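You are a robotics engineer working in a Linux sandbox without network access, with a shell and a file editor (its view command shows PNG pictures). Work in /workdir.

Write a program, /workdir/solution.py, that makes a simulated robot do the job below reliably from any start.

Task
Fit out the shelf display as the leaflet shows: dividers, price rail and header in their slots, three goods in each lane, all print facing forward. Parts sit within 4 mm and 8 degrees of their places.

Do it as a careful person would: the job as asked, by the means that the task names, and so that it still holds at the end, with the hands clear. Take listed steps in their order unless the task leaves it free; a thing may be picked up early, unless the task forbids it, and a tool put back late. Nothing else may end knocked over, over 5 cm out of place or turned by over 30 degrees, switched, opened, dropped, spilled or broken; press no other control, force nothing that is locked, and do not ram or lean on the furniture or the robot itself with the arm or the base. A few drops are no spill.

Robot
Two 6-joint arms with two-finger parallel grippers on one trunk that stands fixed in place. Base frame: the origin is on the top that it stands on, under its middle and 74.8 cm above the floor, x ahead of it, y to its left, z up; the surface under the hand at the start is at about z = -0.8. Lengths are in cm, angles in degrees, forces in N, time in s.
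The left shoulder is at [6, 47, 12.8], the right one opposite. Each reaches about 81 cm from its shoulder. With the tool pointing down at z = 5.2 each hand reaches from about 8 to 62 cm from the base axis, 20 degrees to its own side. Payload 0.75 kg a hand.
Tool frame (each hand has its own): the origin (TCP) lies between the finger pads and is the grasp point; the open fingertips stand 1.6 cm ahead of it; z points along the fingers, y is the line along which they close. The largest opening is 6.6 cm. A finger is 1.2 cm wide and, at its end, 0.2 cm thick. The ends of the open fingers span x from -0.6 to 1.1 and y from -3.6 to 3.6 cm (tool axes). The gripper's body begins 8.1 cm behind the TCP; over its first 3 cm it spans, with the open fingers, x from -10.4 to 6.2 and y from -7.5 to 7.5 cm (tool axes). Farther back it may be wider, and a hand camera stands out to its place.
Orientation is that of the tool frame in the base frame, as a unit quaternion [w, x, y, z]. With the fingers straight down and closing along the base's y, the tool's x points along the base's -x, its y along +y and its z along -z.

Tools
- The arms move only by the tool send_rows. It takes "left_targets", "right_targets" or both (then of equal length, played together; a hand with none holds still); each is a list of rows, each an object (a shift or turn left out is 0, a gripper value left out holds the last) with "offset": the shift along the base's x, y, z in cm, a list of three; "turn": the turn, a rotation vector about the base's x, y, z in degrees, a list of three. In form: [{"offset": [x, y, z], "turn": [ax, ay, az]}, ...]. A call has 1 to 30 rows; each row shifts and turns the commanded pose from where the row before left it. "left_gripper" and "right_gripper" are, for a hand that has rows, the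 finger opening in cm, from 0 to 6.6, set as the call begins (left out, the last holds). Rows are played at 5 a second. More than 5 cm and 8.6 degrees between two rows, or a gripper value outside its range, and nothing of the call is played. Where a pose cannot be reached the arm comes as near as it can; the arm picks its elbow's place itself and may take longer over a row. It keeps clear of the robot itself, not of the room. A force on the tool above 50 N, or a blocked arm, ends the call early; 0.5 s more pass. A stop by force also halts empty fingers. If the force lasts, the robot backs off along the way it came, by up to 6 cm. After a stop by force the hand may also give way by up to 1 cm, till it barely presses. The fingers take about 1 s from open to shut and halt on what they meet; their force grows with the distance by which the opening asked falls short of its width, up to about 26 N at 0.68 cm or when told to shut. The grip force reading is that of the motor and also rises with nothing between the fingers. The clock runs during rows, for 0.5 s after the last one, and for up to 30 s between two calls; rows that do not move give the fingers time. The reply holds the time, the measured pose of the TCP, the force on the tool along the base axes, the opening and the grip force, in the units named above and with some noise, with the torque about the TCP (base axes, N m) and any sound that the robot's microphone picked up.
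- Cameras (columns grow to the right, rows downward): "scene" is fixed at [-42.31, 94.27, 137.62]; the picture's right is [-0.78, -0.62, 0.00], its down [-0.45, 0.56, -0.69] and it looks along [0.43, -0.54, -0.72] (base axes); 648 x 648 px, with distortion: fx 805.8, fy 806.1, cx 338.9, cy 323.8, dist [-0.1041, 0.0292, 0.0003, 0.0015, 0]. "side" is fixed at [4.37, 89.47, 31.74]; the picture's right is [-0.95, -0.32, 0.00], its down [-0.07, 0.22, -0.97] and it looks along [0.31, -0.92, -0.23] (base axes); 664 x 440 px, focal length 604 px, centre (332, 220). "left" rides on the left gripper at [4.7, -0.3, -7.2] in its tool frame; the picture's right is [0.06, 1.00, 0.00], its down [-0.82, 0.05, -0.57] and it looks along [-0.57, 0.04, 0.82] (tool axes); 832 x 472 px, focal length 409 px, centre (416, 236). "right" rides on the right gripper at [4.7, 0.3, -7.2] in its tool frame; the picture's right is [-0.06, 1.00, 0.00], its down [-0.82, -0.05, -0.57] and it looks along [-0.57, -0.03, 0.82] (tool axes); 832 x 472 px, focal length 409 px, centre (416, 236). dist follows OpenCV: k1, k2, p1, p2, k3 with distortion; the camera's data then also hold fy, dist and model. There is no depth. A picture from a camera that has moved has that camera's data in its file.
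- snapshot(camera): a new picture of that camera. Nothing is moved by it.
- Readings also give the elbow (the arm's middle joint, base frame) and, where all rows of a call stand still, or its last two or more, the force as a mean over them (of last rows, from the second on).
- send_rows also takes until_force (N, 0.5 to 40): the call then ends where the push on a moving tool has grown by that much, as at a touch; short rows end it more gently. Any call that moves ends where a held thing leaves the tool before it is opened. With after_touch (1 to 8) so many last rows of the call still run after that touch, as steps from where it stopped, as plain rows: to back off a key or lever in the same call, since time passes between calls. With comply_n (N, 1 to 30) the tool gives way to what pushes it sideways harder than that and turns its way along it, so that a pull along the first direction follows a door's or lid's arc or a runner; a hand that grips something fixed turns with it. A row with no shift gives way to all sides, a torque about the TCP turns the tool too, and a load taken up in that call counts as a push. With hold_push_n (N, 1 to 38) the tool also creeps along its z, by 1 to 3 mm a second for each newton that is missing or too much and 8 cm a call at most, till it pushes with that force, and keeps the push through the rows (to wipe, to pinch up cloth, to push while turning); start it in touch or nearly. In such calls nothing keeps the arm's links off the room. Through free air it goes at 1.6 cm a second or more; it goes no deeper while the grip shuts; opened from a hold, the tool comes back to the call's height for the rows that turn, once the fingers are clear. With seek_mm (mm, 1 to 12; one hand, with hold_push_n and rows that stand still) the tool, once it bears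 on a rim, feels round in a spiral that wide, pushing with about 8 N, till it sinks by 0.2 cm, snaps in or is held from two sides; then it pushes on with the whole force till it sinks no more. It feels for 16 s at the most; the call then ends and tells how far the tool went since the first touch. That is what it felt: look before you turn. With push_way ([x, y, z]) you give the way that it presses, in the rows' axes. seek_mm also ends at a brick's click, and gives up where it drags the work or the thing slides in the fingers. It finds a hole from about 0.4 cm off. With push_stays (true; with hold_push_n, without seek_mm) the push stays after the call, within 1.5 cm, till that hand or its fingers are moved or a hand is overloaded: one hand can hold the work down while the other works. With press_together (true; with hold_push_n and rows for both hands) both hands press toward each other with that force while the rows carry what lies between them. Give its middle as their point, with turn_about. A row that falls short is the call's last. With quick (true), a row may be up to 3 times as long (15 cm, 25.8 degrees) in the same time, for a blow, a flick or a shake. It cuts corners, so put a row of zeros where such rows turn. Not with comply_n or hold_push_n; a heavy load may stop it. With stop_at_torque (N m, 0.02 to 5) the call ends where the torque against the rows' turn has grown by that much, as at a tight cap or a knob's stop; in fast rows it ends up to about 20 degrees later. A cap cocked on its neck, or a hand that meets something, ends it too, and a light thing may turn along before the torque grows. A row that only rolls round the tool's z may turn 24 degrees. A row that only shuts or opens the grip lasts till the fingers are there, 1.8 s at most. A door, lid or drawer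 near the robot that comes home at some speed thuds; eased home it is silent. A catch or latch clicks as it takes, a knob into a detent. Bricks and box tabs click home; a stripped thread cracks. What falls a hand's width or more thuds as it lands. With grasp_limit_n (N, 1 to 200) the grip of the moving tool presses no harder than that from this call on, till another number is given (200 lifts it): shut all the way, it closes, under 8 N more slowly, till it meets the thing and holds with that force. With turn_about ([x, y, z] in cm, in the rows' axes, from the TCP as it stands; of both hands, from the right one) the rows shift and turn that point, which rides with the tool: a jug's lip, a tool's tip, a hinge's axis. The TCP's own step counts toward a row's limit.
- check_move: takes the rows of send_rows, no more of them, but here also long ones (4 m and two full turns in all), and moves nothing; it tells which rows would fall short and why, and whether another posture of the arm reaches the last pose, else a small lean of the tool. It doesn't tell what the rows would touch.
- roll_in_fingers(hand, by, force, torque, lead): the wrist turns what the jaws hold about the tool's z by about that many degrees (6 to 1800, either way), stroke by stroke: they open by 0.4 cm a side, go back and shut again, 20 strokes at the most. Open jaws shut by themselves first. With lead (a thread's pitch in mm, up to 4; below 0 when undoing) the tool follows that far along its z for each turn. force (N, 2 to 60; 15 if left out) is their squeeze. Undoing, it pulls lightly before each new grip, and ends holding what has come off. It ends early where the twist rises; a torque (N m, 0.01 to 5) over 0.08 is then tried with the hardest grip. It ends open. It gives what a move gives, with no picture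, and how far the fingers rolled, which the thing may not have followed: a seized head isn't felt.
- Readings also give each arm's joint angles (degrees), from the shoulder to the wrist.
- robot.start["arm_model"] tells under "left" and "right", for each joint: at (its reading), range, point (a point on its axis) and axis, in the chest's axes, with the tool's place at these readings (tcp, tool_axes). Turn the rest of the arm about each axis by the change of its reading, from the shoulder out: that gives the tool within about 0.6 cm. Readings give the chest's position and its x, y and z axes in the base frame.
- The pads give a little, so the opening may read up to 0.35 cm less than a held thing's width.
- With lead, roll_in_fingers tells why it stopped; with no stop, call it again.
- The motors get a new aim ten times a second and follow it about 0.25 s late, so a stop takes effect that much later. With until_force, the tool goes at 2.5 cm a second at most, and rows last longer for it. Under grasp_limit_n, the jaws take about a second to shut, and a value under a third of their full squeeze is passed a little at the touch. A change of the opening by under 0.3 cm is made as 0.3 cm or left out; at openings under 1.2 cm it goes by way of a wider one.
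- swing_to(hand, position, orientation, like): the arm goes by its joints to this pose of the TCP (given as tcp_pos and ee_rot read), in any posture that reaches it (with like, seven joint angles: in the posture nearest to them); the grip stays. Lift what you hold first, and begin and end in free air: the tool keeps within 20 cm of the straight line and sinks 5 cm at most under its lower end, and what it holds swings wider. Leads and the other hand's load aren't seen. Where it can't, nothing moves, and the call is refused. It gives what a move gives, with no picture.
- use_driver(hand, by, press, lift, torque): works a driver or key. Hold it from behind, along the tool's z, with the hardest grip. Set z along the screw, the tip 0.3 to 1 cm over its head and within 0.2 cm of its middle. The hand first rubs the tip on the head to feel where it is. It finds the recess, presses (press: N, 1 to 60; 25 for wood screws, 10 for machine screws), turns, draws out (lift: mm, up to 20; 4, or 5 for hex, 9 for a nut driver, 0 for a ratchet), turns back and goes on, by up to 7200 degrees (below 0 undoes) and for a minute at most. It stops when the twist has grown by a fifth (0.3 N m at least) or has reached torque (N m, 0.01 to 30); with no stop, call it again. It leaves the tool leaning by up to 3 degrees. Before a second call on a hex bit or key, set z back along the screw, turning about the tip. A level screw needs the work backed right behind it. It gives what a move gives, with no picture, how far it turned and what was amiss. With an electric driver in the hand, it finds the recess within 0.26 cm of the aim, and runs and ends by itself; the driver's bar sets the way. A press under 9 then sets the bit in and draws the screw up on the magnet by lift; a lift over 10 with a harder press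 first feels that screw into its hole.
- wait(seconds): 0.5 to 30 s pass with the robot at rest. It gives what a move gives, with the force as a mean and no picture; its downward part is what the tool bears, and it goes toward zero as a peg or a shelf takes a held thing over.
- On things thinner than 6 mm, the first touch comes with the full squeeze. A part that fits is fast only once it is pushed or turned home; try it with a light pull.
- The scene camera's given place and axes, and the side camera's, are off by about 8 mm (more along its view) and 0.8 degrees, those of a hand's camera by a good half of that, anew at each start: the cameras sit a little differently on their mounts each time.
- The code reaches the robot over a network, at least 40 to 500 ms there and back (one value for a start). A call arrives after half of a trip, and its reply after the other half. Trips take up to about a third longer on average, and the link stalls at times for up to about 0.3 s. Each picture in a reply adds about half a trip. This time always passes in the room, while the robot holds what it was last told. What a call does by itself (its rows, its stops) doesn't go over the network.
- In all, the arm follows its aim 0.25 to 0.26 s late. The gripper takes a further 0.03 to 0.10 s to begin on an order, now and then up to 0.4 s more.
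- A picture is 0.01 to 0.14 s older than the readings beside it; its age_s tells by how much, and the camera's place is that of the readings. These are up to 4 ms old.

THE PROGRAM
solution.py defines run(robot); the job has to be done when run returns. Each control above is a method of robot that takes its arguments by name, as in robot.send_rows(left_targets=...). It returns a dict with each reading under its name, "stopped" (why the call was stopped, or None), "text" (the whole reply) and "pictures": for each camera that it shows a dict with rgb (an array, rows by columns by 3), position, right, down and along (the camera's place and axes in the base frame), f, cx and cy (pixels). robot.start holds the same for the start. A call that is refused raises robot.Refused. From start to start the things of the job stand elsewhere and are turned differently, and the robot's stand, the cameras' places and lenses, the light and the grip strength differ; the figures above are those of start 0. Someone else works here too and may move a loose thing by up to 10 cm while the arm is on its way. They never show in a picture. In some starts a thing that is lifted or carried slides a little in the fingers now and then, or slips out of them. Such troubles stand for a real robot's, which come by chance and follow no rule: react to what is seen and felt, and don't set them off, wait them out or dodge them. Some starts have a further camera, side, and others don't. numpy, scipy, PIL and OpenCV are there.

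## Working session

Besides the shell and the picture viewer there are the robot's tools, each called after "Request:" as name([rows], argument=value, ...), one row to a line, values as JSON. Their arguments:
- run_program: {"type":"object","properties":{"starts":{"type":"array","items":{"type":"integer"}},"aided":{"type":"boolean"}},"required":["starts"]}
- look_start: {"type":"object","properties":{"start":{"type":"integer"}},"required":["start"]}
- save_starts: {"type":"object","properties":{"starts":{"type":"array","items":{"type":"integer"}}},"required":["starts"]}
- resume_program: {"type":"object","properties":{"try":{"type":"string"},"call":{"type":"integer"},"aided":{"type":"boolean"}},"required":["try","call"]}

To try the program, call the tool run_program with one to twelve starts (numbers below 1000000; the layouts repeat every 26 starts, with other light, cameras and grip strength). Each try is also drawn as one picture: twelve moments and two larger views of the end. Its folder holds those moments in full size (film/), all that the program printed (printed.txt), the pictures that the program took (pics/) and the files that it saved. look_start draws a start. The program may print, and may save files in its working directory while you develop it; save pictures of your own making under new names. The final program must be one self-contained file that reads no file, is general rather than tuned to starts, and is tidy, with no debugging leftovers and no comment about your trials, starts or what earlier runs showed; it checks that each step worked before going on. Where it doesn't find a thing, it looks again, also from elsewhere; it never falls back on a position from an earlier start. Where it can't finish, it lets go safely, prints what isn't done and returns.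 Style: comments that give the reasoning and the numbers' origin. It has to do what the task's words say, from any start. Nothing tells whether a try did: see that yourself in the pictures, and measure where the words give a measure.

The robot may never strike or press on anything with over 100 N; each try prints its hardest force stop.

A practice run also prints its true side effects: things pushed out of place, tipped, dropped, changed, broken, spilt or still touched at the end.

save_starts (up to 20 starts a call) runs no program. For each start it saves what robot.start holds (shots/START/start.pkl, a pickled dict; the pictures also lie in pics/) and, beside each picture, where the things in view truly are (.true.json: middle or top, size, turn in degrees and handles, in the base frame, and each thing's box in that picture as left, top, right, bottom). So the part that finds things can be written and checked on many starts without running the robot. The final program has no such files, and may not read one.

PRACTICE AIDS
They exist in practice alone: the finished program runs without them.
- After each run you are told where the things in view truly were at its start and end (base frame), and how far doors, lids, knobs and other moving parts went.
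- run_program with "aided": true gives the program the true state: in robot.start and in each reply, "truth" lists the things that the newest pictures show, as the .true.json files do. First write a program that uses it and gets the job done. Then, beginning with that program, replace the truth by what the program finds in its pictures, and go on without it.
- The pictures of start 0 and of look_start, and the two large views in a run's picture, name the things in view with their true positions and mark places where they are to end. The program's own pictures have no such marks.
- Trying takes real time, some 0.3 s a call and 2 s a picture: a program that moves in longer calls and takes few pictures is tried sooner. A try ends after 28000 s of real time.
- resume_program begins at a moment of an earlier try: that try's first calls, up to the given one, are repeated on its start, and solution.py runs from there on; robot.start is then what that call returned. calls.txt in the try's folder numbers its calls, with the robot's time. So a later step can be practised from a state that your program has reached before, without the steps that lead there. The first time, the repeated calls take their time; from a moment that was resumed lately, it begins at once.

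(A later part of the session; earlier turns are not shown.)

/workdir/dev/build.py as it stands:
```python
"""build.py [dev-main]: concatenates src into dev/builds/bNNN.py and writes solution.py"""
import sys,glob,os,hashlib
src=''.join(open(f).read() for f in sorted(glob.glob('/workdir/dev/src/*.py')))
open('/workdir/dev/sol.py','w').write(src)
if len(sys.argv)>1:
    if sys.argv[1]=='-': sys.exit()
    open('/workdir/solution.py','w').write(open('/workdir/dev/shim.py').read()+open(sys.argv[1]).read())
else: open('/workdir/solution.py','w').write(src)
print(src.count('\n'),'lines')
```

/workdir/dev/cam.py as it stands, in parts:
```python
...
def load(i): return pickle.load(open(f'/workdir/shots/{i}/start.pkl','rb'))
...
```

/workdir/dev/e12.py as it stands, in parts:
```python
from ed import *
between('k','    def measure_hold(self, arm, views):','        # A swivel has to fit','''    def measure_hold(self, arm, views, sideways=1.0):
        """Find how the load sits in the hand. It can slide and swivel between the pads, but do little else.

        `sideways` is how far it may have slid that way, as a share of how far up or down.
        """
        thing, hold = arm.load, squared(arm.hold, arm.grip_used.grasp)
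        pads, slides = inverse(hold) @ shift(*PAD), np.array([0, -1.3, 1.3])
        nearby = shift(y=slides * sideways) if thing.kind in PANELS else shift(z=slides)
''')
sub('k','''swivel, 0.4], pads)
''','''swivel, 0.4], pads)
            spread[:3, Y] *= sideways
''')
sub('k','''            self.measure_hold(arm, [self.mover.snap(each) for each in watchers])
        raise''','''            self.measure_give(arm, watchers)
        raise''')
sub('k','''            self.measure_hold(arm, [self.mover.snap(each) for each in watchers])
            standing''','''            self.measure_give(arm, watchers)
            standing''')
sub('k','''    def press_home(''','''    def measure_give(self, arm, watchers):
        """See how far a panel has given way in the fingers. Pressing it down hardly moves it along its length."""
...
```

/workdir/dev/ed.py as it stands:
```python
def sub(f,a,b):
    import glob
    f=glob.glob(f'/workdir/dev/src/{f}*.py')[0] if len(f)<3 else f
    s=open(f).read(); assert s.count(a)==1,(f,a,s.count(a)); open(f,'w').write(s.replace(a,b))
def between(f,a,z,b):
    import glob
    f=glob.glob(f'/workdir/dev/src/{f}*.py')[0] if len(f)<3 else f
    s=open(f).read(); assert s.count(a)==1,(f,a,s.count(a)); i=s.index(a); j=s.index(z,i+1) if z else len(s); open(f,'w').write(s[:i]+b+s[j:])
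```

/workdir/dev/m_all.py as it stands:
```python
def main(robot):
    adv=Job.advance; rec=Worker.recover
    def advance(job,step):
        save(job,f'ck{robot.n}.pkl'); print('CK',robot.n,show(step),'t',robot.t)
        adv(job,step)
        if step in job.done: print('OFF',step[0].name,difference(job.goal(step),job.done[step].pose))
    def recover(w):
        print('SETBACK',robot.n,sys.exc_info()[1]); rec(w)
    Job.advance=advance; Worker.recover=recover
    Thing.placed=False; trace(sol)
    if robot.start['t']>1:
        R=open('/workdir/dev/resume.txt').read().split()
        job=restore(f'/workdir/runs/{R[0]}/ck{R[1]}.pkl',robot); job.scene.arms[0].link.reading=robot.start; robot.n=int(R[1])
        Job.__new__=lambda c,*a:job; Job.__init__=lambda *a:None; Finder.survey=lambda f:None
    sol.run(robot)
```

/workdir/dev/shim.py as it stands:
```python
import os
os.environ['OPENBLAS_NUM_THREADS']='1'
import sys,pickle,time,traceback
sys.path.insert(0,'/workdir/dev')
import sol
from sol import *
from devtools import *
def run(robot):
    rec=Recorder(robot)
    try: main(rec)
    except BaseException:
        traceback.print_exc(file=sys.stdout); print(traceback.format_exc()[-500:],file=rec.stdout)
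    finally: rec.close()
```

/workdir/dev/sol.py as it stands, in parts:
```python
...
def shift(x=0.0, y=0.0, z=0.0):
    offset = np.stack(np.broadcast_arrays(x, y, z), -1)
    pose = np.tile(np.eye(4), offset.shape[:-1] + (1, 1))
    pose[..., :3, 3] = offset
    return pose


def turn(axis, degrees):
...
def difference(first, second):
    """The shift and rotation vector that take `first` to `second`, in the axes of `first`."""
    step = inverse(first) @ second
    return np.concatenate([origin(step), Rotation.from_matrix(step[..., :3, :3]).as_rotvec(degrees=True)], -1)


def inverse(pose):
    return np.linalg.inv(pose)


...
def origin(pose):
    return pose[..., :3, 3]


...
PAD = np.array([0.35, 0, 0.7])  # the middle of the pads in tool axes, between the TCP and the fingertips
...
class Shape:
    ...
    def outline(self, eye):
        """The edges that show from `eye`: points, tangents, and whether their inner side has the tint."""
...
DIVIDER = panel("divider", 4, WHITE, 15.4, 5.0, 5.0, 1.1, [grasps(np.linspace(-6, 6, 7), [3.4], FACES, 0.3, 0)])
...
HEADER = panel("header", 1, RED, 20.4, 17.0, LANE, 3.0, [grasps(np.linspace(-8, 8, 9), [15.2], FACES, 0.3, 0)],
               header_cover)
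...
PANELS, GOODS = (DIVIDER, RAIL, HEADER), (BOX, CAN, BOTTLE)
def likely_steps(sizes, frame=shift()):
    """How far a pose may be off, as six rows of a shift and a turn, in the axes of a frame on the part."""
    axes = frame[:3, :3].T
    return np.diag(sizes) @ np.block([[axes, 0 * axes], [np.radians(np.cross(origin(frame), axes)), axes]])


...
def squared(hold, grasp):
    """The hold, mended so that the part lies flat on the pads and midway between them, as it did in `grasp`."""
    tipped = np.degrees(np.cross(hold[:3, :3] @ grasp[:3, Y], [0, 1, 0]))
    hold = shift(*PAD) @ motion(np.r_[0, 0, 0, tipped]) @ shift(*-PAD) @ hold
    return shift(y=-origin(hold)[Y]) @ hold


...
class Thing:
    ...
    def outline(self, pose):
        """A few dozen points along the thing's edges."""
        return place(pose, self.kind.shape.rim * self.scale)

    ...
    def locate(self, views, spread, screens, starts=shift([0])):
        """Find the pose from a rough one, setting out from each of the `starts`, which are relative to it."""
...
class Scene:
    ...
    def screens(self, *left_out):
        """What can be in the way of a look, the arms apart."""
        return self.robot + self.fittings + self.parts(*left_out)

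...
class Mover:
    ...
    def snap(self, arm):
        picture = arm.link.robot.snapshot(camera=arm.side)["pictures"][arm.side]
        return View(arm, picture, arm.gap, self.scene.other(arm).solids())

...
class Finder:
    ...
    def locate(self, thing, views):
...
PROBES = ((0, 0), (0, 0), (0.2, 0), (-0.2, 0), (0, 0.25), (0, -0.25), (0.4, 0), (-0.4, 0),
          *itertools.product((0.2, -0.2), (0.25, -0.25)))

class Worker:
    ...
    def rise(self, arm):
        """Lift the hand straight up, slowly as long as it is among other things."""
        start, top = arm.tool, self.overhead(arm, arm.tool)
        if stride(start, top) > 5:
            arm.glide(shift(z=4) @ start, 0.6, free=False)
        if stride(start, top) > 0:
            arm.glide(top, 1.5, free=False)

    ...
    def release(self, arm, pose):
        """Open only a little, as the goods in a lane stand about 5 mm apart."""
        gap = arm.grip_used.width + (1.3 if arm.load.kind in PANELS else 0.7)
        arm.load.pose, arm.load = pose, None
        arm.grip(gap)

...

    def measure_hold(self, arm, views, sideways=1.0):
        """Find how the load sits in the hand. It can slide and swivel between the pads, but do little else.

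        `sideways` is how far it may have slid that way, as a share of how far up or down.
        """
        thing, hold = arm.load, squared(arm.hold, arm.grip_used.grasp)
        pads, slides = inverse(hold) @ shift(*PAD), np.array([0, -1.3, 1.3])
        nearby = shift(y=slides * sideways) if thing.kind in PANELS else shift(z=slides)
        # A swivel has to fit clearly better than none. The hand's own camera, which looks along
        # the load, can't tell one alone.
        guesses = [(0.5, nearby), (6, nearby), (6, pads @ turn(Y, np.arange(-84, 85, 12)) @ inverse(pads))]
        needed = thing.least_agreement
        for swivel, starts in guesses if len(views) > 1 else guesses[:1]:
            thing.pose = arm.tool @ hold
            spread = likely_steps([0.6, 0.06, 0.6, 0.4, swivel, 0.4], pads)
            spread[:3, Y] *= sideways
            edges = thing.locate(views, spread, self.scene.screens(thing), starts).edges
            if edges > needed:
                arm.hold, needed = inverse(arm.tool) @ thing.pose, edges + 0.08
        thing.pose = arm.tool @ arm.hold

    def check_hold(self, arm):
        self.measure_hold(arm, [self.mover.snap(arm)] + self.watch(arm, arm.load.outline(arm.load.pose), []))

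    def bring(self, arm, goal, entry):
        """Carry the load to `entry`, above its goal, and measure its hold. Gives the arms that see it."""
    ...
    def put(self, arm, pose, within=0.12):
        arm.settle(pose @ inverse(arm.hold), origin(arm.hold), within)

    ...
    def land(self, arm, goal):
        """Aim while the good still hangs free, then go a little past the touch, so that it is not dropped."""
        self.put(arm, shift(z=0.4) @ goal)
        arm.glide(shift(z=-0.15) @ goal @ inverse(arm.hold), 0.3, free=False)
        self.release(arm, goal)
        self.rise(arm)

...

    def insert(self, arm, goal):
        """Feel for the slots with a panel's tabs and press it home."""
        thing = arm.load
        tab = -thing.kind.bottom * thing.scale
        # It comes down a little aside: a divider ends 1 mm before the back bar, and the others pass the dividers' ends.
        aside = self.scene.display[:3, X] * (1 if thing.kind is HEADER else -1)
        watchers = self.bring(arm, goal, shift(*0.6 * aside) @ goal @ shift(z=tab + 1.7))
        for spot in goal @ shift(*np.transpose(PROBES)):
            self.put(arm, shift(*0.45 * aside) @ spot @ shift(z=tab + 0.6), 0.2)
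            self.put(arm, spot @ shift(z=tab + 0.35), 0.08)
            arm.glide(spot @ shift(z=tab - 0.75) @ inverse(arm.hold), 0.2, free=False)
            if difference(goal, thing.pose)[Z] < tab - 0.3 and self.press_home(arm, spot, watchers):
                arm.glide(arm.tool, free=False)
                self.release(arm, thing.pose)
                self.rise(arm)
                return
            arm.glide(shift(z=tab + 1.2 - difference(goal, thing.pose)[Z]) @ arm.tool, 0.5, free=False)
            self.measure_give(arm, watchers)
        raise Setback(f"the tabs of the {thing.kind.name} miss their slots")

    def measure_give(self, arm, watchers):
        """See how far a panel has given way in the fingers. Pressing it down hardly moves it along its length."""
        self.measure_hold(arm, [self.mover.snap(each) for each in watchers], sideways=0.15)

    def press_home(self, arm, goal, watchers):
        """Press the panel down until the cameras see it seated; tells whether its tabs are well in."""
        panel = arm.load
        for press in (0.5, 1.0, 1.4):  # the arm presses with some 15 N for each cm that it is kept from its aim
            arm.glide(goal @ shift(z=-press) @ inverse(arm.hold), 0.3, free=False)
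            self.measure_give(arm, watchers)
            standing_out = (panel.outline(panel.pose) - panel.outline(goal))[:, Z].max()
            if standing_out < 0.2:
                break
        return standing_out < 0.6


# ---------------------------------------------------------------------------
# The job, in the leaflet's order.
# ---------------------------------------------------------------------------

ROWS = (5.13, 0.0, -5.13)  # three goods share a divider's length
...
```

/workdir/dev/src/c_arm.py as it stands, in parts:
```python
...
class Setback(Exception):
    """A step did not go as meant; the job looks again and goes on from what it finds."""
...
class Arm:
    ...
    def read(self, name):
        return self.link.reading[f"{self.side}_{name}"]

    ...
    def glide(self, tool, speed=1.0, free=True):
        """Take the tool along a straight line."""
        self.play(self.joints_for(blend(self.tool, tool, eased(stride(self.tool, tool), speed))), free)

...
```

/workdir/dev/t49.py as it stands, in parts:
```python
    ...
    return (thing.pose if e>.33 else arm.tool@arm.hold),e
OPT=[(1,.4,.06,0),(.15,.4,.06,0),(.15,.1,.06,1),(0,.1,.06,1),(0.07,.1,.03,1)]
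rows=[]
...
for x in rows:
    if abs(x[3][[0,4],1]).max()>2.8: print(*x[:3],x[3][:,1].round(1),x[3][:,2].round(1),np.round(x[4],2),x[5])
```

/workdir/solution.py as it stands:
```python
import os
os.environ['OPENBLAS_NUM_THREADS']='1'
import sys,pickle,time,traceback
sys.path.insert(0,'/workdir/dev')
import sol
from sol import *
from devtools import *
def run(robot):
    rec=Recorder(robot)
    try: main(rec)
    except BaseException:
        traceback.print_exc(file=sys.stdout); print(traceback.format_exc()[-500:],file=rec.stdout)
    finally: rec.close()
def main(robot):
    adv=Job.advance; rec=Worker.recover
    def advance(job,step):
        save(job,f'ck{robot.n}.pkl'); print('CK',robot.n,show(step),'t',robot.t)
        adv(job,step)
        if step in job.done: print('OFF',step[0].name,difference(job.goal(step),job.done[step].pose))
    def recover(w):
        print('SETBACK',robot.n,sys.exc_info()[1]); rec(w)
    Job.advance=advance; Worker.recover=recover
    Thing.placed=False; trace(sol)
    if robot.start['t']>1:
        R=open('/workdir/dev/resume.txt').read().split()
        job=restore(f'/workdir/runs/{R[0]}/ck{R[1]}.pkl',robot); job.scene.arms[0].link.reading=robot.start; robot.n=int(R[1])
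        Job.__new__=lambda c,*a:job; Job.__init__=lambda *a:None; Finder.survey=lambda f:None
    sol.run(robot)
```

```bash
cd /workdir/dev; cat > e15.py <<'EOF'
from ed import *
between('k','    def measure_hold(','    def check_hold','''    def measure_hold(self, arm, views):
        """Find how the load sits in the hand. It can slide and swivel between the pads, but do little else."""
        thing, hold = arm.load, squared(arm.hold, arm.grip_used.grasp)
        pads, slides, flat = inverse(hold) @ shift(*PAD), np.array([0, -1.3, 1.3]), thing.kind in PANELS
        tilt = 0.1 if flat else 0.4  # a sheet lies truer between the pads than a good does
        sunk, free = (likely_steps([0.6, 0.06, 0.6, tilt, swivel, 0.4], pads) for swivel in (0.5, 6))
        sunk[:3, Y] *= 0.15 if flat else 1
        # Mostly a load just sinks a little, so anything else has to fit clearly better. The hand's own camera,
        # which looks along the load, can't tell that alone.
        guesses = [(sunk, shift(z=slides)), (free, shift(y=slides) if flat else shift(z=slides)),
                   (free, pads @ turn(Y, np.arange(-84, 85, 12)) @ inverse(pads))]
        needed = thing.least_agreement
        for spread, starts in guesses if len(views) > 1 else guesses[:1]:
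            thing.pose = arm.tool @ hold
            edges = thing.locate(views, spread, self.scene.screens(thing), starts).edges
            if edges > needed:
                arm.hold, needed = inverse(arm.tool) @ thing.pose, edges + 0.08
        thing.pose = arm.tool @ arm.hold

''')
between('k','    def insert(self',None,'''    def insert(self, arm, goal):
        """Feel for the slots with a panel's tabs and press it home."""
        panel = arm.load
        tab = -panel.kind.bottom * panel.scale
        # It comes down a little aside: a divider ends 1 mm before the back bar, and the others pass the dividers' ends.
        aside = self.scene.display[:3, X] * (1 if panel.kind is HEADER else -1)
        beside = shift(*0.6 * aside) @ goal @ shift(0.6 * (panel.kind is DIVIDER))
        watchers = self.bring(arm, goal, beside @ shift(z=tab + 1.7))
        # The cameras may misjudge its height by half a tab. Beside the slots the tabs are sure to land on top,
        # so the height that is seen there is the one to count from.
        self.put(arm, beside @ shift(z=tab + 0.6), 0.2)
        self.lower(arm, beside, tab - 0.55)
        self.measure_again(arm, watchers)
        goal = goal @ shift(z=difference(goal, panel.pose)[Z] - tab)
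        for spot in goal @ shift(*np.transpose(PROBES)):
            arm.glide(shift(z=max(tab + 1 - difference(goal, panel.pose)[Z], 0)) @ arm.tool, 0.5, free=False)
            self.put(arm, shift(*0.45 * aside) @ spot @ shift(z=tab + 0.6), 0.2)
            self.put(arm, spot @ shift(z=tab + 0.35), 0.08)
            self.lower(arm, spot, tab - 0.75)
            if difference(goal, panel.pose)[Z] > tab - 0.3:
                self.measure_again(arm, watchers)
            elif self.press_home(arm, spot, watchers):
                arm.glide(arm.tool, free=False)
                self.release(arm, panel.pose)
                self.rise(arm)
                return
        raise Setback(f"the tabs of the {panel.kind.name} miss their slots")

    def lower(self, arm, pose, height):
        """Aim the load at this height over `pose`. The arm presses with some 15 N for each cm that it falls short."""
        arm.glide(pose @ shift(z=height) @ inverse(arm.hold), 0.2, free=False)

    def measure_again(self, arm, watchers):
        self.measure_hold(arm, [self.mover.snap(each) for each in watchers])

    def press_home(self, arm, goal, watchers):
        """Press the panel down until the cameras see it seated; tells whether its tabs are well in."""
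        panel = arm.load
        for press in (0.5, 0.8):  # a harder press would only slide it in the fingers
            self.lower(arm, goal, -press)
            self.measure_again(arm, watchers)
            standing_out = (panel.outline(panel.pose) - panel.outline(goal))[:, Z].max()
            if standing_out < 0.25:
                break
        return standing_out < 0.6
''')
sub('k','''(0.25, -0.25)))''','''(0.25, -0.25)), (0, 0.5), (0, -0.5))''')
sub('k','''        arm.glide(shift(z=-0.15) @ goal @ inverse(arm.hold), 0.3, free=False)
''','''        self.lower(arm, goal, -0.15)
''')
EOF
PYTHONPATH=. python3 e15.py && python3 build.py m_all.py
python3 - <<'EOF'
s=open('t49.py').read()
s=s.replace("OPT=[(1,.4,.06,0),(.15,.4,.06,0),(.15,.1,.06,1),(0,.1,.06,1),(0.07,.1,.03,1)]","""OPT=[(.15,.1,.06,1),()]
m0=measure
def measure(w,arm,views,*o):
    if o: return m0(w,arm,views,*o)
    h=arm.hold; w.measure_hold(arm,views); p=arm.load.pose; arm.hold=h; return p,0""").replace("abs(x[3][[0,4],1]).max()>2.8","abs(x[3][1]-x[3][2]).max()>.01")
open('t49.py','w').write(s)
EOF
python3 t49.py '0[23]?'
```

```text
2348 lines
div 148
pre                    rms [0.63 0.97 1.51] p90 [0.98 1.52 1.93] max [2.56 4.25 6.91]
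(0.15, 0.1, 0.06, 1)   rms [0.64 0.69 1.2 ] p90 [0.96 1.05 1.78] max [2.55 2.77 6.15]
()                     rms [0.64 0.65 1.04] p90 [0.96 1.03 1.65] max [2.55 2.   3.52]
pri 38
pre                    rms [0.7  1.19 1.65] p90 [1.1  1.77 2.41] max [1.84 2.74 5.22]
(0.15, 0.1, 0.06, 1)   rms [0.67 0.86 1.56] p90 [1.12 1.24 2.7 ] max [1.79 3.07 4.13]
()                     rms [0.67 0.86 1.56] p90 [1.12 1.24 2.7 ] max [1.79 3.07 4.13]
hea 32
pre                    rms [0.6  1.88 3.46] p90 [0.91 2.48 2.12] max [ 1.39  7.81 17.54]
(0.15, 0.1, 0.06, 1)   rms [0.48 1.46 0.87] p90 [0.62 1.64 1.34] max [1.3  6.23 1.77]
()                     rms [0.48 0.96 0.87] p90 [0.62 1.51 1.34] max [1.3  2.53 1.77]
026_start13 144 div [-2.8 -2.8 -0.9] [ 6.1  6.1 -0.2] [0.28 0.  ] [0.73 0.02 0.68]
027_start43 82 div [ 0.2 -0.4 -0.4] [ 3.3 -2.9  0.6] [0.42 0.  ] [0.79 0.19 0.59]
027_start46 154 div [0.7 0.3 0.1] [ 2.6 -2.2 -0.8] [0.5 0. ] [0.82 0.06 0.57]
027_start47 807 hea [-7.8 -6.2 -0.5] [-1.5  0.3 -0.3] [0.41 0.  ] [0.46 0.73 0.49]
027_start48 136 div [1.2 0.6 0.3] [ 2.4 -0.9  0.4] [0.51 0.  ] [0.8  0.02 0.61]
```

```bash
cd /workdir/dev; cat > e16.py <<'EOF'
from ed import *
sub('k','''        # so the height that is seen there is the one to count from.
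''','''        # so the heights that are seen and felt there are the ones to count from.
''')
sub('k','''        goal = goal @ shift(z=difference(goal, panel.pose)[Z] - tab)
''','''        goal, landed = goal @ shift(z=difference(goal, panel.pose)[Z] - tab), origin(arm.tool)[Z]
''')
sub('k','''            elif self.press_home(arm, spot, watchers):''','''            elif self.press_home(arm, spot, watchers) and origin(arm.tool)[Z] < landed - tab / 2:''')
EOF
PYTHONPATH=. python3 e16.py && python3 build.py m_all.py; rm -rf ../runs/*/pics
```

```text
2348 lines
```

Request:
run_program(starts=[69,60,72,73,74,75,76,77], aided=true)

```text
start 69: the program ran to its end; ended at 2604 s after 1165 calls; force stops 1, the hardest at 50 N; side effects: none; picture: runs/034_start69/film.png
truly, at the start (base frame, cm): shelf divider middle [34.6, 23.2, 3.2], turned -13.0 degrees; shelf divider middle [33.7, 19.5, 3.2], turned -13.0 degrees; shelf divider middle [32.9, 15.7, 3.2], turned -13.0 degrees; shelf divider middle [32.0, 12.0, 3.2], turned -13.0 degrees; price rail middle [45.7, 14.7, 2.2], turned -103.0 degrees; header board middle [50.2, 13.7, 10.0], turned -103.0 degrees; dish soap bottle middle [17.5, -14.2, 6.7], turned 96.0 degrees; dish soap bottle middle [27.1, -32.8, 6.7], turned -134.0 degrees; dish soap bottle middle [-2.1, -18.2, 6.7], turned -157.0 degrees; scouring powder can middle [17.9, -22.4, 5.6], turned 163.0 degrees; scouring powder can middle [12.3, -58.5, 5.6], turned 131.0 degrees; scouring powder can middle [-4.6, -28.3, 5.6], turned 60.0 degrees; soap pad box middle [20.3, 0.2, 4.6], turned 67.0 degrees; soap pad box middle [47.0, -41.2, 4.6], turned -75.0 degrees; soap pad box middle [38.5, -58.3, 4.6], turned 85.0 degrees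; leaflet middle [57.5, -16.2, 13.0], turned -103.0 degrees
truly, at the end (base frame, cm): shelf divider middle [34.4, -2.4, 3.2], turned -13.0 degrees; shelf divider middle [30.0, -21.2, 3.2], turned -13.0 degrees; shelf divider middle [31.5, -15.0, 3.2], turned -13.0 degrees; shelf divider middle [32.9, -8.6, 3.2], turned -13.0 degrees; price rail middle [24.5, -10.1, 2.2], turned -103.0 degrees; header board middle [40.3, -13.8, 10.0], turned -103.0 degrees; dish soap bottle middle [33.6, -5.6, 8.2], turned -103.0 degrees; dish soap bottle middle [38.4, -6.7, 8.2], turned -103.0 degrees; dish soap bottle middle [28.7, -4.5, 8.2], turned -102.0 degrees; scouring powder can middle [36.9, -12.9, 7.1], turned -103.0 degrees; scouring powder can middle [27.3, -10.8, 7.1], turned -103.0 degrees; scouring powder can middle [32.2, -11.9, 7.1], turned -103.0 degrees; soap pad box middle [30.6, -18.0, 6.2], turned -103.0 degrees; soap pad box middle [25.9, -17.0, 6.2], turned -103.0 degrees; soap pad box middle [35.6, -19.2, 6.2], turned -103.0 degrees; leaflet middle [57.5, -16.2, 13.0], turned -103.0 degrees

start 60: the program ran to its end; ended at 1999 s after 903 calls; force stops 0; side effects: none; picture: runs/034_start60/film.png
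truly, at the start (base frame, cm): shelf divider middle [23.0, 34.4, 2.5], turned 11.0 degrees; shelf divider middle [23.7, 30.7, 2.5], turned 11.0 degrees; shelf divider middle [24.4, 27.0, 2.5], turned 11.0 degrees; shelf divider middle [25.2, 23.2, 2.5], turned 11.0 degrees; price rail middle [36.6, 31.2, 1.4], turned -79.0 degrees; header board middle [41.1, 32.1, 9.2], turned -79.0 degrees; dish soap bottle middle [40.4, -16.6, 5.8], turned -95.0 degrees; dish soap bottle middle [48.5, -47.8, 5.8], turned 52.0 degrees; dish soap bottle middle [32.7, -27.6, 5.8], turned 25.0 degrees; scouring powder can middle [11.7, -19.5, 4.8], turned -175.0 degrees; scouring powder can middle [22.7, -19.7, 4.8], turned 168.0 degrees; scouring powder can middle [17.9, -8.6, 4.8], turned 151.0 degrees; soap pad box middle [60.5, -26.1, 3.8], turned -79.0 degrees; soap pad box middle [30.8, -20.2, 3.8], turned -35.0 degrees; soap pad box middle [40.2, -26.2, 3.8], turned 63.0 degrees; leaflet middle [60.1, 3.2, 13.4], turned -79.0 degrees
truly, at the end (base frame, cm): shelf divider middle [33.2, 10.6, 2.5], turned 11.0 degrees; shelf divider middle [36.8, -7.8, 2.5], turned 11.0 degrees; shelf divider middle [34.3, 4.4, 2.5], turned 11.0 degrees; shelf divider middle [35.6, -1.7, 2.5], turned 11.0 degrees; price rail middle [27.4, 0.0, 1.4], turned -79.0 degrees; header board middle [42.9, 2.9, 9.2], turned -79.0 degrees; dish soap bottle middle [33.7, 7.6, 7.4], turned -79.0 degrees; dish soap bottle middle [28.8, 6.5, 7.4], turned -79.0 degrees; dish soap bottle middle [38.5, 8.5, 7.4], turned -79.0 degrees; scouring powder can middle [30.2, 0.6, 6.3], turned -79.0 degrees; scouring powder can middle [39.7, 2.1, 6.3], turned -77.0 degrees; scouring powder can middle [35.1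, 1.4, 6.3], turned -80.0 degrees; soap pad box middle [31.3, -5.6, 5.4], turned -79.0 degrees; soap pad box middle [36.0, -4.6, 5.4], turned -79.0 degrees; soap pad box middle [40.9, -3.9, 5.4], turned -79.0 degrees

start 72: the program ran to its end; ended at 1784 s after 773 calls; force stops 0; side effects: none; picture: runs/034_start72/film.png
truly, at the start (base frame, cm): shelf divider middle [26.3, 29.8, 2.7], turned -3.0 degrees; shelf divider middle [26.1, 26.0, 2.7], turned -3.0 degrees; shelf divider middle [26.0, 22.2, 2.7], turned -3.0 degrees; shelf divider middle [25.8, 18.3, 2.7], turned -3.0 degrees; price rail middle [38.8, 23.4, 1.7], turned -93.0 degrees; header board middle [43.3, 23.2, 9.4], turned -93.0 degrees; dish soap bottle middle [46.6, -52.8, 6.1], turned 104.0 degrees; dish soap bottle middle [15.2, -31.8, 6.1], turned -54.0 degrees; dish soap bottle middle [37.0, -32.6, 6.1], turned -136.0 degrees; scouring powder can middle [15.5, -11.2, 5.1], turned -115.0 degrees; scouring powder can middle [20.0, -23.6, 5.1], turned 52.0 degrees; scouring powder can middle [46.2, -42.9, 5.1], turned 43.0 degrees; soap pad box middle [38.0, -20.2, 4.1], turned -9.0 degrees; soap pad box middle [30.5, -20.4, 4.1], turned 2.0 degrees; soap pad box middle [26.8, -37.2, 4.1], turned -124.0 degrees; leaflet middle [54.3, -13.2, 13.2], turned -91.0 degrees
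truly, at the end (base frame, cm): shelf divider middle [30.6, 4.2, 2.7], turned -3.0 degrees; shelf divider middle [30.3, -2.1, 2.7], turned -3.0 degrees; shelf divider middle [29.9, -8.3, 2.7], turned -3.0 degrees; shelf divider middle [29.7, -14.6, 2.7], turned -3.0 degrees; price rail middle [22.4, -4.8, 1.7], turned -93.0 degrees; header board middle [38.5, -5.5, 9.4], turned -93.0 degrees; dish soap bottle middle [30.4, 1.1, 7.6], turned -94.0 degrees; dish soap bottle middle [25.5, 1.3, 7.6], turned -93.0 degrees; dish soap bottle middle [35.4, 1.0, 7.6], turned -94.0 degrees; scouring powder can middle [35.0, -5.6, 6.6], turned -92.0 degrees; scouring powder can middle [30.2, -5.1, 6.6], turned -93.0 degrees; scouring powder can middle [25.3, -4.9, 6.6], turned -93.0 degrees; soap pad box middle [34.7, -11.8, 5.6], turned -93.0 degrees; soap pad box middle [29.8, -11.5, 5.6], turned -92.0 degrees; soap pad box middle [25.0, -11.3, 5.6], turned -93.0 degrees; leaflet middle [54.3, -13.2, 13.2], turned -91.0 degrees

start 73: the program ran to its end; ended at 1807 s after 776 calls; force stops 0; side effects: none; picture: runs/034_start73/film.png
truly, at the start (base frame, cm): shelf divider middle [34.9, 29.9, 3.0], turned -5.0 degrees; shelf divider middle [34.6, 25.7, 3.0], turned -5.0 degrees; shelf divider middle [34.3, 21.6, 3.0], turned -5.0 degrees; shelf divider middle [33.9, 17.5, 3.0], turned -5.0 degrees; price rail middle [46.9, 22.7, 1.9], turned -95.0 degrees; header board middle [51.9, 22.3, 10.4], turned -95.0 degrees; dish soap bottle middle [28.8, -55.1, 6.7], turned -174.0 degrees; dish soap bottle middle [29.2, -23.0, 6.7], turned -1.0 degrees; dish soap bottle middle [46.2, -27.8, 6.7], turned 39.0 degrees; scouring powder can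 middle [22.0, 5.4, 5.6], turned -108.0 degrees; scouring powder can middle [25.1, -36.5, 5.6], turned 83.0 degrees; scouring powder can middle [34.6, -32.5, 5.6], turned -80.0 degrees; soap pad box middle [18.3, -15.8, 4.5], turned -108.0 degrees; soap pad box middle [61.5, -35.7, 4.5], turned 63.0 degrees; soap pad box middle [46.9, -43.3, 4.5], turned -77.0 degrees; leaflet middle [63.5, -2.6, 12.6], turned -96.0 degrees
truly, at the end (base frame, cm): shelf divider middle [37.3, -9.1, 3.0], turned -5.0 degrees; shelf divider middle [38.5, 4.6, 3.0], turned -4.0 degrees; shelf divider middle [36.7, -15.9, 3.0], turned -4.0 degrees; shelf divider middle [37.9, -2.3, 3.0], turned -4.0 degrees; price rail middle [29.2, -5.0, 1.9], turned -95.0 degrees; header board middle [46.3, -6.4, 10.4], turned -95.0 degrees; dish soap bottle middle [32.8, 1.5, 8.4], turned -94.0 degrees; dish soap bottle middle [43.7, 0.6, 8.4], turned -94.0 degrees; dish soap bottle middle [38.1, 1.0, 8.4], turned -95.0 degrees; scouring powder can middle [32.3, -5.2, 7.2], turned -94.0 degrees; scouring powder can middle [37.7, -5.7, 7.2], turned -95.0 degrees; scouring powder can middle [42.9, -6.3, 7.2], turned -94.0 degrees; soap pad box middle [42.4, -12.9, 6.2], turned -94.0 degrees; soap pad box middle [31.7, -12.3, 6.2], turned -95.0 degrees; soap pad box middle [37.1, -12.7, 6.2], turned -97.0 degrees; leaflet middle [63.5, -2.6, 12.6], turned -96.0 degrees

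start 74: the program ran to its end; ended at 1727 s after 751 calls; force stops 0; side effects: none; picture: runs/034_start74/film.png
truly, at the start (base frame, cm): shelf divider middle [35.9, 23.3, 2.9], turned -7.0 degrees; shelf divider middle [35.5, 19.5, 2.9], turned -7.0 degrees; shelf divider middle [35.0, 15.8, 2.9], turned -7.0 degrees; shelf divider middle [34.6, 12.1, 2.9], turned -7.0 degrees; price rail middle [47.9, 16.2, 1.9], turned -97.0 degrees; header board middle [52.4, 15.7, 9.5], turned -97.0 degrees; dish soap bottle middle [41.9, -45.7, 6.2], turned -4.0 degrees; dish soap bottle middle [36.2, -37.9, 6.2], turned -147.0 degrees; dish soap bottle middle [21.3, -49.4, 6.2], turned 172.0 degrees; scouring powder can middle [21.8, -17.4, 5.2], turned -121.0 degrees; scouring powder can middle [14.4, -11.4, 5.2], turned 21.0 degrees; scouring powder can middle [55.2, -48.6, 5.2], turned 128.0 degrees; soap pad box middle [27.4, -31.6, 4.3], turned -44.0 degrees; soap pad box middle [13.3, -31.1, 4.3], turned -76.0 degrees; soap pad box middle [43.5, -30.0, 4.3], turned -24.0 degrees; leaflet middle [61.8, -17.7, 13.3], turned -97.0 degrees
truly, at the end (base frame, cm): shelf divider middle [38.4, -2.6, 2.9], turned -7.0 degrees; shelf divider middle [36.2, -20.9, 2.9], turned -7.0 degrees; shelf divider middle [37.0, -14.8, 2.9], turned -7.0 degrees; shelf divider middle [37.7, -8.7, 2.9], turned -7.0 degrees; price rail middle [29.8, -10.9, 1.9], turned -97.0 degrees; header board middle [45.4, -12.7, 9.5], turned -97.0 degrees; dish soap bottle middle [33.3, -5.0, 7.7], turned -96.0 degrees; dish soap bottle middle [42.8, -6.1, 7.7], turned -96.0 degrees; dish soap bottle middle [38.0, -5.5, 7.7], turned -97.0 degrees; scouring powder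 can middle [37.3, -11.6, 6.7], turned -97.0 degrees; scouring powder can middle [41.9, -12.5, 6.7], turned -98.0 degrees; scouring powder can middle [32.7, -11.0, 6.7], turned -96.0 degrees; soap pad box middle [36.5, -17.8, 5.8], turned -97.0 degrees; soap pad box middle [31.9, -17.3, 5.8], turned -97.0 degrees; soap pad box middle [41.3, -18.4, 5.8], turned -97.0 degrees; leaflet middle [61.8, -17.7, 13.3], turned -97.0 degrees

start 75: the program ran to its end; ended at 2435 s after 974 calls; force stops 0; side effects: none; picture: runs/034_start75/film.png
truly, at the start (base frame, cm): shelf divider middle [31.0, 36.4, 2.4], turned 3.0 degrees; shelf divider middle [31.3, 32.7, 2.4], turned 3.0 degrees; shelf divider middle [31.5, 29.0, 2.4], turned 3.0 degrees; shelf divider middle [31.7, 25.3, 2.4], turned 3.0 degrees; price rail middle [44.1, 31.6, 1.4], turned -87.0 degrees; header board middle [48.6, 31.9, 8.9], turned -87.0 degrees; dish soap bottle middle [24.7, -44.9, 5.7], turned -74.0 degrees; dish soap bottle middle [9.6, -9.6, 5.7], turned -128.0 degrees; dish soap bottle middle [42.5, -35.7, 5.7], turned 44.0 degrees; scouring powder can middle [21.4, -8.8, 4.7], turned 115.0 degrees; scouring powder can middle [59.7, -32.4, 4.7], turned 157.0 degrees; scouring powder can middle [42.8, -23.7, 4.7], turned 121.0 degrees; soap pad box middle [21.5, 9.0, 3.8], turned -174.0 degrees; soap pad box middle [34.0, -15.2, 3.8], turned 61.0 degrees; soap pad box middle [30.8, -33.6, 3.8], turned 68.0 degrees; leaflet middle [62.5, -1.6, 11.9], turned -84.0 degrees
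truly, at the end (base frame, cm): shelf divider middle [38.1, 11.4, 2.4], turned 4.0 degrees; shelf divider middle [38.5, 5.3, 2.4], turned 3.0 degrees; shelf divider middle [38.8, -0.8, 2.4], turned 4.0 degrees; shelf divider middle [39.1, -6.8, 2.4], turned 3.0 degrees; price rail middle [31.1, 1.9, 1.4], turned -87.0 degrees; header board middle [46.2, 2.7, 8.9], turned -87.0 degrees; dish soap bottle middle [33.4, 8.1, 7.2], turned -88.0 degrees; dish soap bottle middle [43.0, 8.5, 7.2], turned -87.0 degrees; dish soap bottle middle [38.2, 8.2, 7.2], turned -87.0 degrees; scouring powder can middle [38.7, 2.3, 6.2], turned -86.0 degrees; scouring powder can middle [33.8, 2.1, 6.2], turned -86.0 degrees; scouring powder can middle [43.4, 2.6, 6.2], turned -86.0 degrees; soap pad box middle [34.2, -4.1, 5.2], turned -87.0 degrees; soap pad box middle [38.9, -4.0, 5.2], turned -87.0 degrees; soap pad box middle [43.7, -3.6, 5.2], turned -87.0 degrees

start 76: the program ran to its end; ended at 2184 s after 864 calls; force stops 0; side effects: none; picture: runs/034_start76/film.png
truly, at the start (base frame, cm): shelf divider middle [27.5, 36.2, 3.2], turned 8.0 degrees; shelf divider middle [28.0, 32.5, 3.2], turned 8.0 degrees; shelf divider middle [28.5, 28.8, 3.2], turned 8.0 degrees; shelf divider middle [29.0, 25.2, 3.2], turned 8.0 degrees; price rail middle [40.9, 32.3, 2.2], turned -82.0 degrees; header board middle [45.4, 32.9, 9.7], turned -82.0 degrees; dish soap bottle middle [45.3, -24.7, 6.5], turned -83.0 degrees; dish soap bottle middle [20.9, -35.7, 6.5], turned -133.0 degrees; dish soap bottle middle [42.2, -43.6, 6.5], turned 1.0 degrees; scouring powder can middle [30.5, -40.7, 5.5], turned -71.0 degrees; scouring powder can middle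 [50.6, -32.9, 5.5], turned 31.0 degrees; scouring powder can middle [25.1, -19.8, 5.5], turned -41.0 degrees; soap pad box middle [20.9, -10.3, 4.6], turned -57.0 degrees; soap pad box middle [39.4, -16.7, 4.6], turned 32.0 degrees; soap pad box middle [60.2, -29.2, 4.6], turned 63.0 degrees; leaflet middle [59.6, 2.6, 12.8], turned -85.0 degrees
truly, at the end (base frame, cm): shelf divider middle [36.4, 11.7, 3.2], turned 7.0 degrees; shelf divider middle [37.2, 5.6, 3.2], turned 8.0 degrees; shelf divider middle [38.0, -0.4, 3.2], turned 8.0 degrees; shelf divider middle [38.8, -6.4, 3.2], turned 8.0 degrees; price rail middle [30.1, 1.7, 2.2], turned -83.0 degrees; header board middle [45.3, 3.6, 9.7], turned -82.0 degrees; dish soap bottle middle [41.4, 9.2, 8.0], turned -82.0 degrees; dish soap bottle middle [36.8, 8.6, 8.0], turned -82.0 degrees; dish soap bottle middle [32.0, 8.0, 8.0], turned -82.0 degrees; scouring powder can middle [37.6, 2.8, 7.0], turned -84.0 degrees; scouring powder can middle [32.8, 2.2, 7.0], turned -83.0 degrees; scouring powder can middle [42.3, 3.3, 7.0], turned -83.0 degrees; soap pad box middle [43.1, -2.7, 6.0], turned -82.0 degrees; soap pad box middle [38.4, -3.4, 6.0], turned -83.0 degrees; soap pad box middle [33.6, -4.0, 6.0], turned -83.0 degrees

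start 77: the program ran to its end; ended at 1723 s after 776 calls; force stops 0; side effects: none; picture: runs/034_start77/film.png
truly, at the start (base frame, cm): shelf divider middle [28.1, 29.7, 2.8], turned 5.0 degrees; shelf divider middle [28.4, 25.8, 2.8], turned 5.0 degrees; shelf divider middle [28.8, 21.9, 2.8], turned 5.0 degrees; shelf divider middle [29.1, 18.0, 2.8], turned 5.0 degrees; price rail middle [41.2, 25.0, 1.7], turned -85.0 degrees; header board middle [45.9, 25.4, 9.7], turned -85.0 degrees; dish soap bottle middle [15.4, -10.2, 6.3], turned 23.0 degrees; dish soap bottle middle [26.9, -27.0, 6.3], turned -90.0 degrees; dish soap bottle middle [46.2, -52.3, 6.3], turned 171.0 degrees; scouring powder can middle [23.8, -0.8, 5.2], turned -20.0 degrees; scouring powder can middle [35.2, -48.8, 5.2], turned -102.0 degrees; scouring powder can middle [25.2, -36.8, 5.2], turned 21.0 degrees; soap pad box middle [21.4, -19.0, 4.2], turned 166.0 degrees; soap pad box middle [41.5, -25.3, 4.2], turned -151.0 degrees; soap pad box middle [22.8, -51.2, 4.2], turned 50.0 degrees; leaflet middle [61.7, -7.2, 13.5], turned -84.0 degrees
truly, at the end (base frame, cm): shelf divider middle [37.0, -7.5, 2.8], turned 5.0 degrees; shelf divider middle [35.9, 5.1, 2.8], turned 5.0 degrees; shelf divider middle [36.4, -1.3, 2.8], turned 5.0 degrees; shelf divider middle [37.5, -14.2, 2.8], turned 5.0 degrees; price rail middle [28.8, -5.2, 1.7], turned -85.0 degrees; header board middle [45.2, -3.8, 9.7], turned -85.0 degrees; dish soap bottle middle [41.1, 2.3, 7.8], turned -83.0 degrees; dish soap bottle middle [31.3, 1.7, 7.8], turned -84.0 degrees; dish soap bottle middle [36.2, 2.0, 7.8], turned -85.0 degrees; scouring powder can middle [41.8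, -4.0, 6.7], turned -85.0 degrees; scouring powder can middle [36.8, -4.5, 6.7], turned -85.0 degrees; scouring powder can middle [31.7, -5.0, 6.7], turned -85.0 degrees; soap pad box middle [37.5, -11.0, 5.8], turned -85.0 degrees; soap pad box middle [42.4, -10.6, 5.8], turned -85.0 degrees; soap pad box middle [32.4, -11.4, 5.8], turned -85.0 degrees; leaflet middle [61.7, -7.2, 13.5], turned -84.0 degrees
```

```bash
cd /workdir/dev; python3 jd.py 034; python3 t47.py 034; python3 t48.py 034; awk 'length>120' src/*.py; wc -l src/*.py
```

```text
== 034_start60 DONE worst box8:0.26 can7:0.22 bot12:0.21[-0.13  0.22  0.01] ang 2(can) ['calls 903']
    SB the right arm stopped: stopped in row 9 (right hand): the he [319] 
    note 319  (right hand): the held thing left the tool 1
== 034_start69 DONE worst div3:0.24 div2:0.22 bot12:0.20[-0.05  0.24 -0.02] ang 6(div) ['calls 1165']
    SB the right arm stopped: stopped in row 21 (right hand): the f [348] 
    SB something holds the right hand up [863, 936] 
    SB something holds the left hand up [964] 
    SB the left arm stopped: stopped in row 7 (left hand): the held [991] 
    note 348  (right hand): the force on the tool passed its limit at 50 N (the readings are  1
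    note 991  (left hand): the held thing left the tool 1
== 034_start72 DONE worst hea14:0.25 can7:0.20 bot6:0.14[ 0.24  0.07 -0.  ] ang 2(hea) ['calls 773']
== 034_start73 DONE worst bot6:0.24 box11:0.24 box8:0.21[ 0.22 -0.09  0.01] ang 2(box) ['calls 776']
== 034_start74 DONE worst can7:0.25 can13:0.22 hea14:0.21[-0.15 -0.2   0.01] ang 2(hea) ['calls 751']
== 034_start75 DONE worst hea14:0.27 bot9:0.18 box8:0.18[-0.27  0.03 -0.03] ang 2(hea) ['calls 974']
== 034_start76 DONE worst can13:0.21 can10:0.19 bot6:0.14[-0.05  0.21  0.04] ang 1(can) ['calls 864']
== 034_start77 DONE worst box8:0.26 div1:0.25 bot12:0.24[ 0.25 -0.06  0.01] ang 5(div) ['calls 776']
div 32 probes [ 0 25  5  2]
pre  mean [ 0.38 -0.24  0.03] rms [0.7  0.78 1.01] p90 [1.26 1.26 1.51] max [1.51 1.94 3.13]
post mean [ 0.36 -0.29  0.01] rms [0.67 0.56 0.76] p90 [1.06 0.85 1.23] max [1.64 1.42 2.07]
pri 9 probes [0 5 1 0 1 0 2]
pre  mean [ 0.06  0.12 -0.03] rms [0.46 0.96 0.55] p90 [0.64 1.42 0.85] max [0.66 1.48 0.91]
post mean [ 0.26 -0.29  0.31] rms [0.38 1.02 1.06] p90 [0.62 1.55 1.4 ] max [0.76 2.36 2.33]
hea 8 probes [0 5 2 0 0 0 0 0 0 0 0 1]
pre  mean [ 0.09  0.36 -0.24] rms [0.59 0.75 0.65] p90 [0.81 1.1  0.9 ] max [0.84 1.22 1.09]
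post mean [ 0.02 -0.35  0.29] rms [0.7  0.74 0.6 ] p90 [1.05 0.99 0.94] max [1.13 1.76 1.39]
034_start69 217 div l 3 [ 0.  -1.1  0.7] [-0.2 -0.7 -0.2] -0.1 [0.62 0.39 0.68]
034_start69 291 pri r 6 [ 0.6  0.3 -0.7] [ 0.8 -1.3 -1.1] -0.3 [0.46 0.73 0.5 ]
034_start69 386 pri r 6 [ 0.4 -0.8 -0.1] [ 0.4 -2.4 -1.2] 0.4 [0.44 0.69 0.57]
034_start69 1052 hea r 11 [0.8 1.2 0.5] [ 1.1 -0.7  1.4] -0.4 [0.35 0.71 0.62]
034_start75 214 div l 3 [ 1.4 -0.7  0.3] [ 1.6 -1.  -0.2] 0.2 [0.74 0.11 0.67]
034_start76 261 pri r 4 [ 0.6 -1.  -0.4] [ 0.6 -0.7  0.2] 0.2 [0.6  0.57 0.56]
034_start69 343 pri 2 [(15, 2), (12, 20), (0, 20)] !! Se
Counter({('divider', 1, 'True'): 32, ('price rail', 1, 'True'): 8, ('header', 1, 'True'): 8, ('price rail', 3, '!! S'): 1})
divider [ 0.    0.5   1.45  2.19  3.2   4.    5.1  11.   12.   14.   -2.   -1.    0.    1.    2.  ]
price rail [ 1.2   1.27  1.65  2.18  2.6   6.    6.7  10.   12.3  13.   -2.   -1.3   0.    1.6   3.  ]
header [ 0.4   0.4   0.75  1.53  1.6   3.    3.7   4.    8.6  10.   -1.   -1.    0.    0.3   1.  ]
   155 src/a_geom.py
    81 src/b_solid.py
   291 src/c_arm.py
   141 src/d_view.py
   206 src/e_calib.py
   363 src/f_things.py
    85 src/g_scene.py
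   154 src/h_move.py
   253 src/i_find.py
   197 src/j_plan.py
   260 src/k_work.py
   162 src/l_job.py
  2348 total
```

```bash
cd /workdir; ls runs | tail -30; cat dev/seg.sh; cat dev/ju.py; df -h /workdir | tail -1
```

```text
030_start40
030_start44
030_start49
030_start52
032_start53
032_start54
032_start55
032_start56
032_start57
032_start58
033_start59
033_start60
033_start61
033_start62
033_start63
033_start65
033_start66
033_start67
033_start68
033_start69
033_start70
033_start71
034_start60
034_start69
034_start72
034_start73
034_start74
034_start75
034_start76
034_start77
#!/bin/bash
# seg.sh RUN a b [regex] [width]
awk -v a=$2 -v b=$3 '{split($1,p,"-"); if(p[2]>=a && p[2]<=b && p[1]>=a)print}' /workdir/runs/$1/out.txt | sed -E "s/ #\([0-9, ]*\)//g; s/ -> None//; s/ +/ /g; s/_left/L/g; s/_right/R/g" | grep -E "${4:-.}" | cut -c1-${5:-180}
"""ju.py: judge end lists on stdin: name then 15 x (x y z turn)"""
import sys,numpy as np
from scipy.optimize import least_squares
from sol import DIVIDER_LINES,RAIL_LINE,HEADER_LINE,ROWS,LANE
for l in sys.stdin:
    if not l.strip(): continue
    n,*v=l.replace(',',' ').replace(';',' ').split(); v=np.array(v,float).reshape(15,4)
    d=v[:4][np.argsort(v[:4,1])]; P=np.array([(0,y) for y in sorted(DIVIDER_LINES)]+[(RAIL_LINE,0),(HEADER_LINE,0)]); Q=np.vstack([d,v[4:6]])
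    def f(p,P): c,s=np.cos(p[2]),np.sin(p[2]); return p[3]*np.asarray(P)@np.array([[c,s],[-s,c]])+p[:2]
    p=least_squares(lambda p:(f(p,P)-Q[:,:2]).ravel(),[*d[:,:2].mean(0),0,1],loss='cauchy',f_scale=.07).x; a=np.degrees(p[2])
    pe=np.linalg.norm(f(p,P)-Q[:,:2],axis=1); E=[];used=set()
    for k,y in enumerate([LANE]*3+[0]*3+[-LANE]*3):
        e=np.linalg.norm(f(p,[(x,y) for x in ROWS])-v[6+k,:2],axis=1); E.append(e.min()); used.add((y,e.argmin()))
    top=np.median(v[6:,2]-p[3]*np.repeat([7.1,6,5],3))
    dz=v[:,2]-top-p[3]*np.array([1.95]*4+[.85,9]+[7.1]*3+[6]*3+[5]*3)
    A=np.r_[(v[:4,3]-a+90)%180-90,(v[4:,3]+90-a+180)%360-180]
    print(n,f'scale {p[3]:.3f} places {len(used)} panels {pe.max()*10:.1f} mm goods',(np.array(E)*10).round(1),f'dz {np.abs(dz).max()*10:.1f}@{np.abs(dz).argmax()} turn {np.abs(A).max():.0f}@{np.abs(A).argmax()}')
/dev/vda        252G  8.0G   74G  10% /
```

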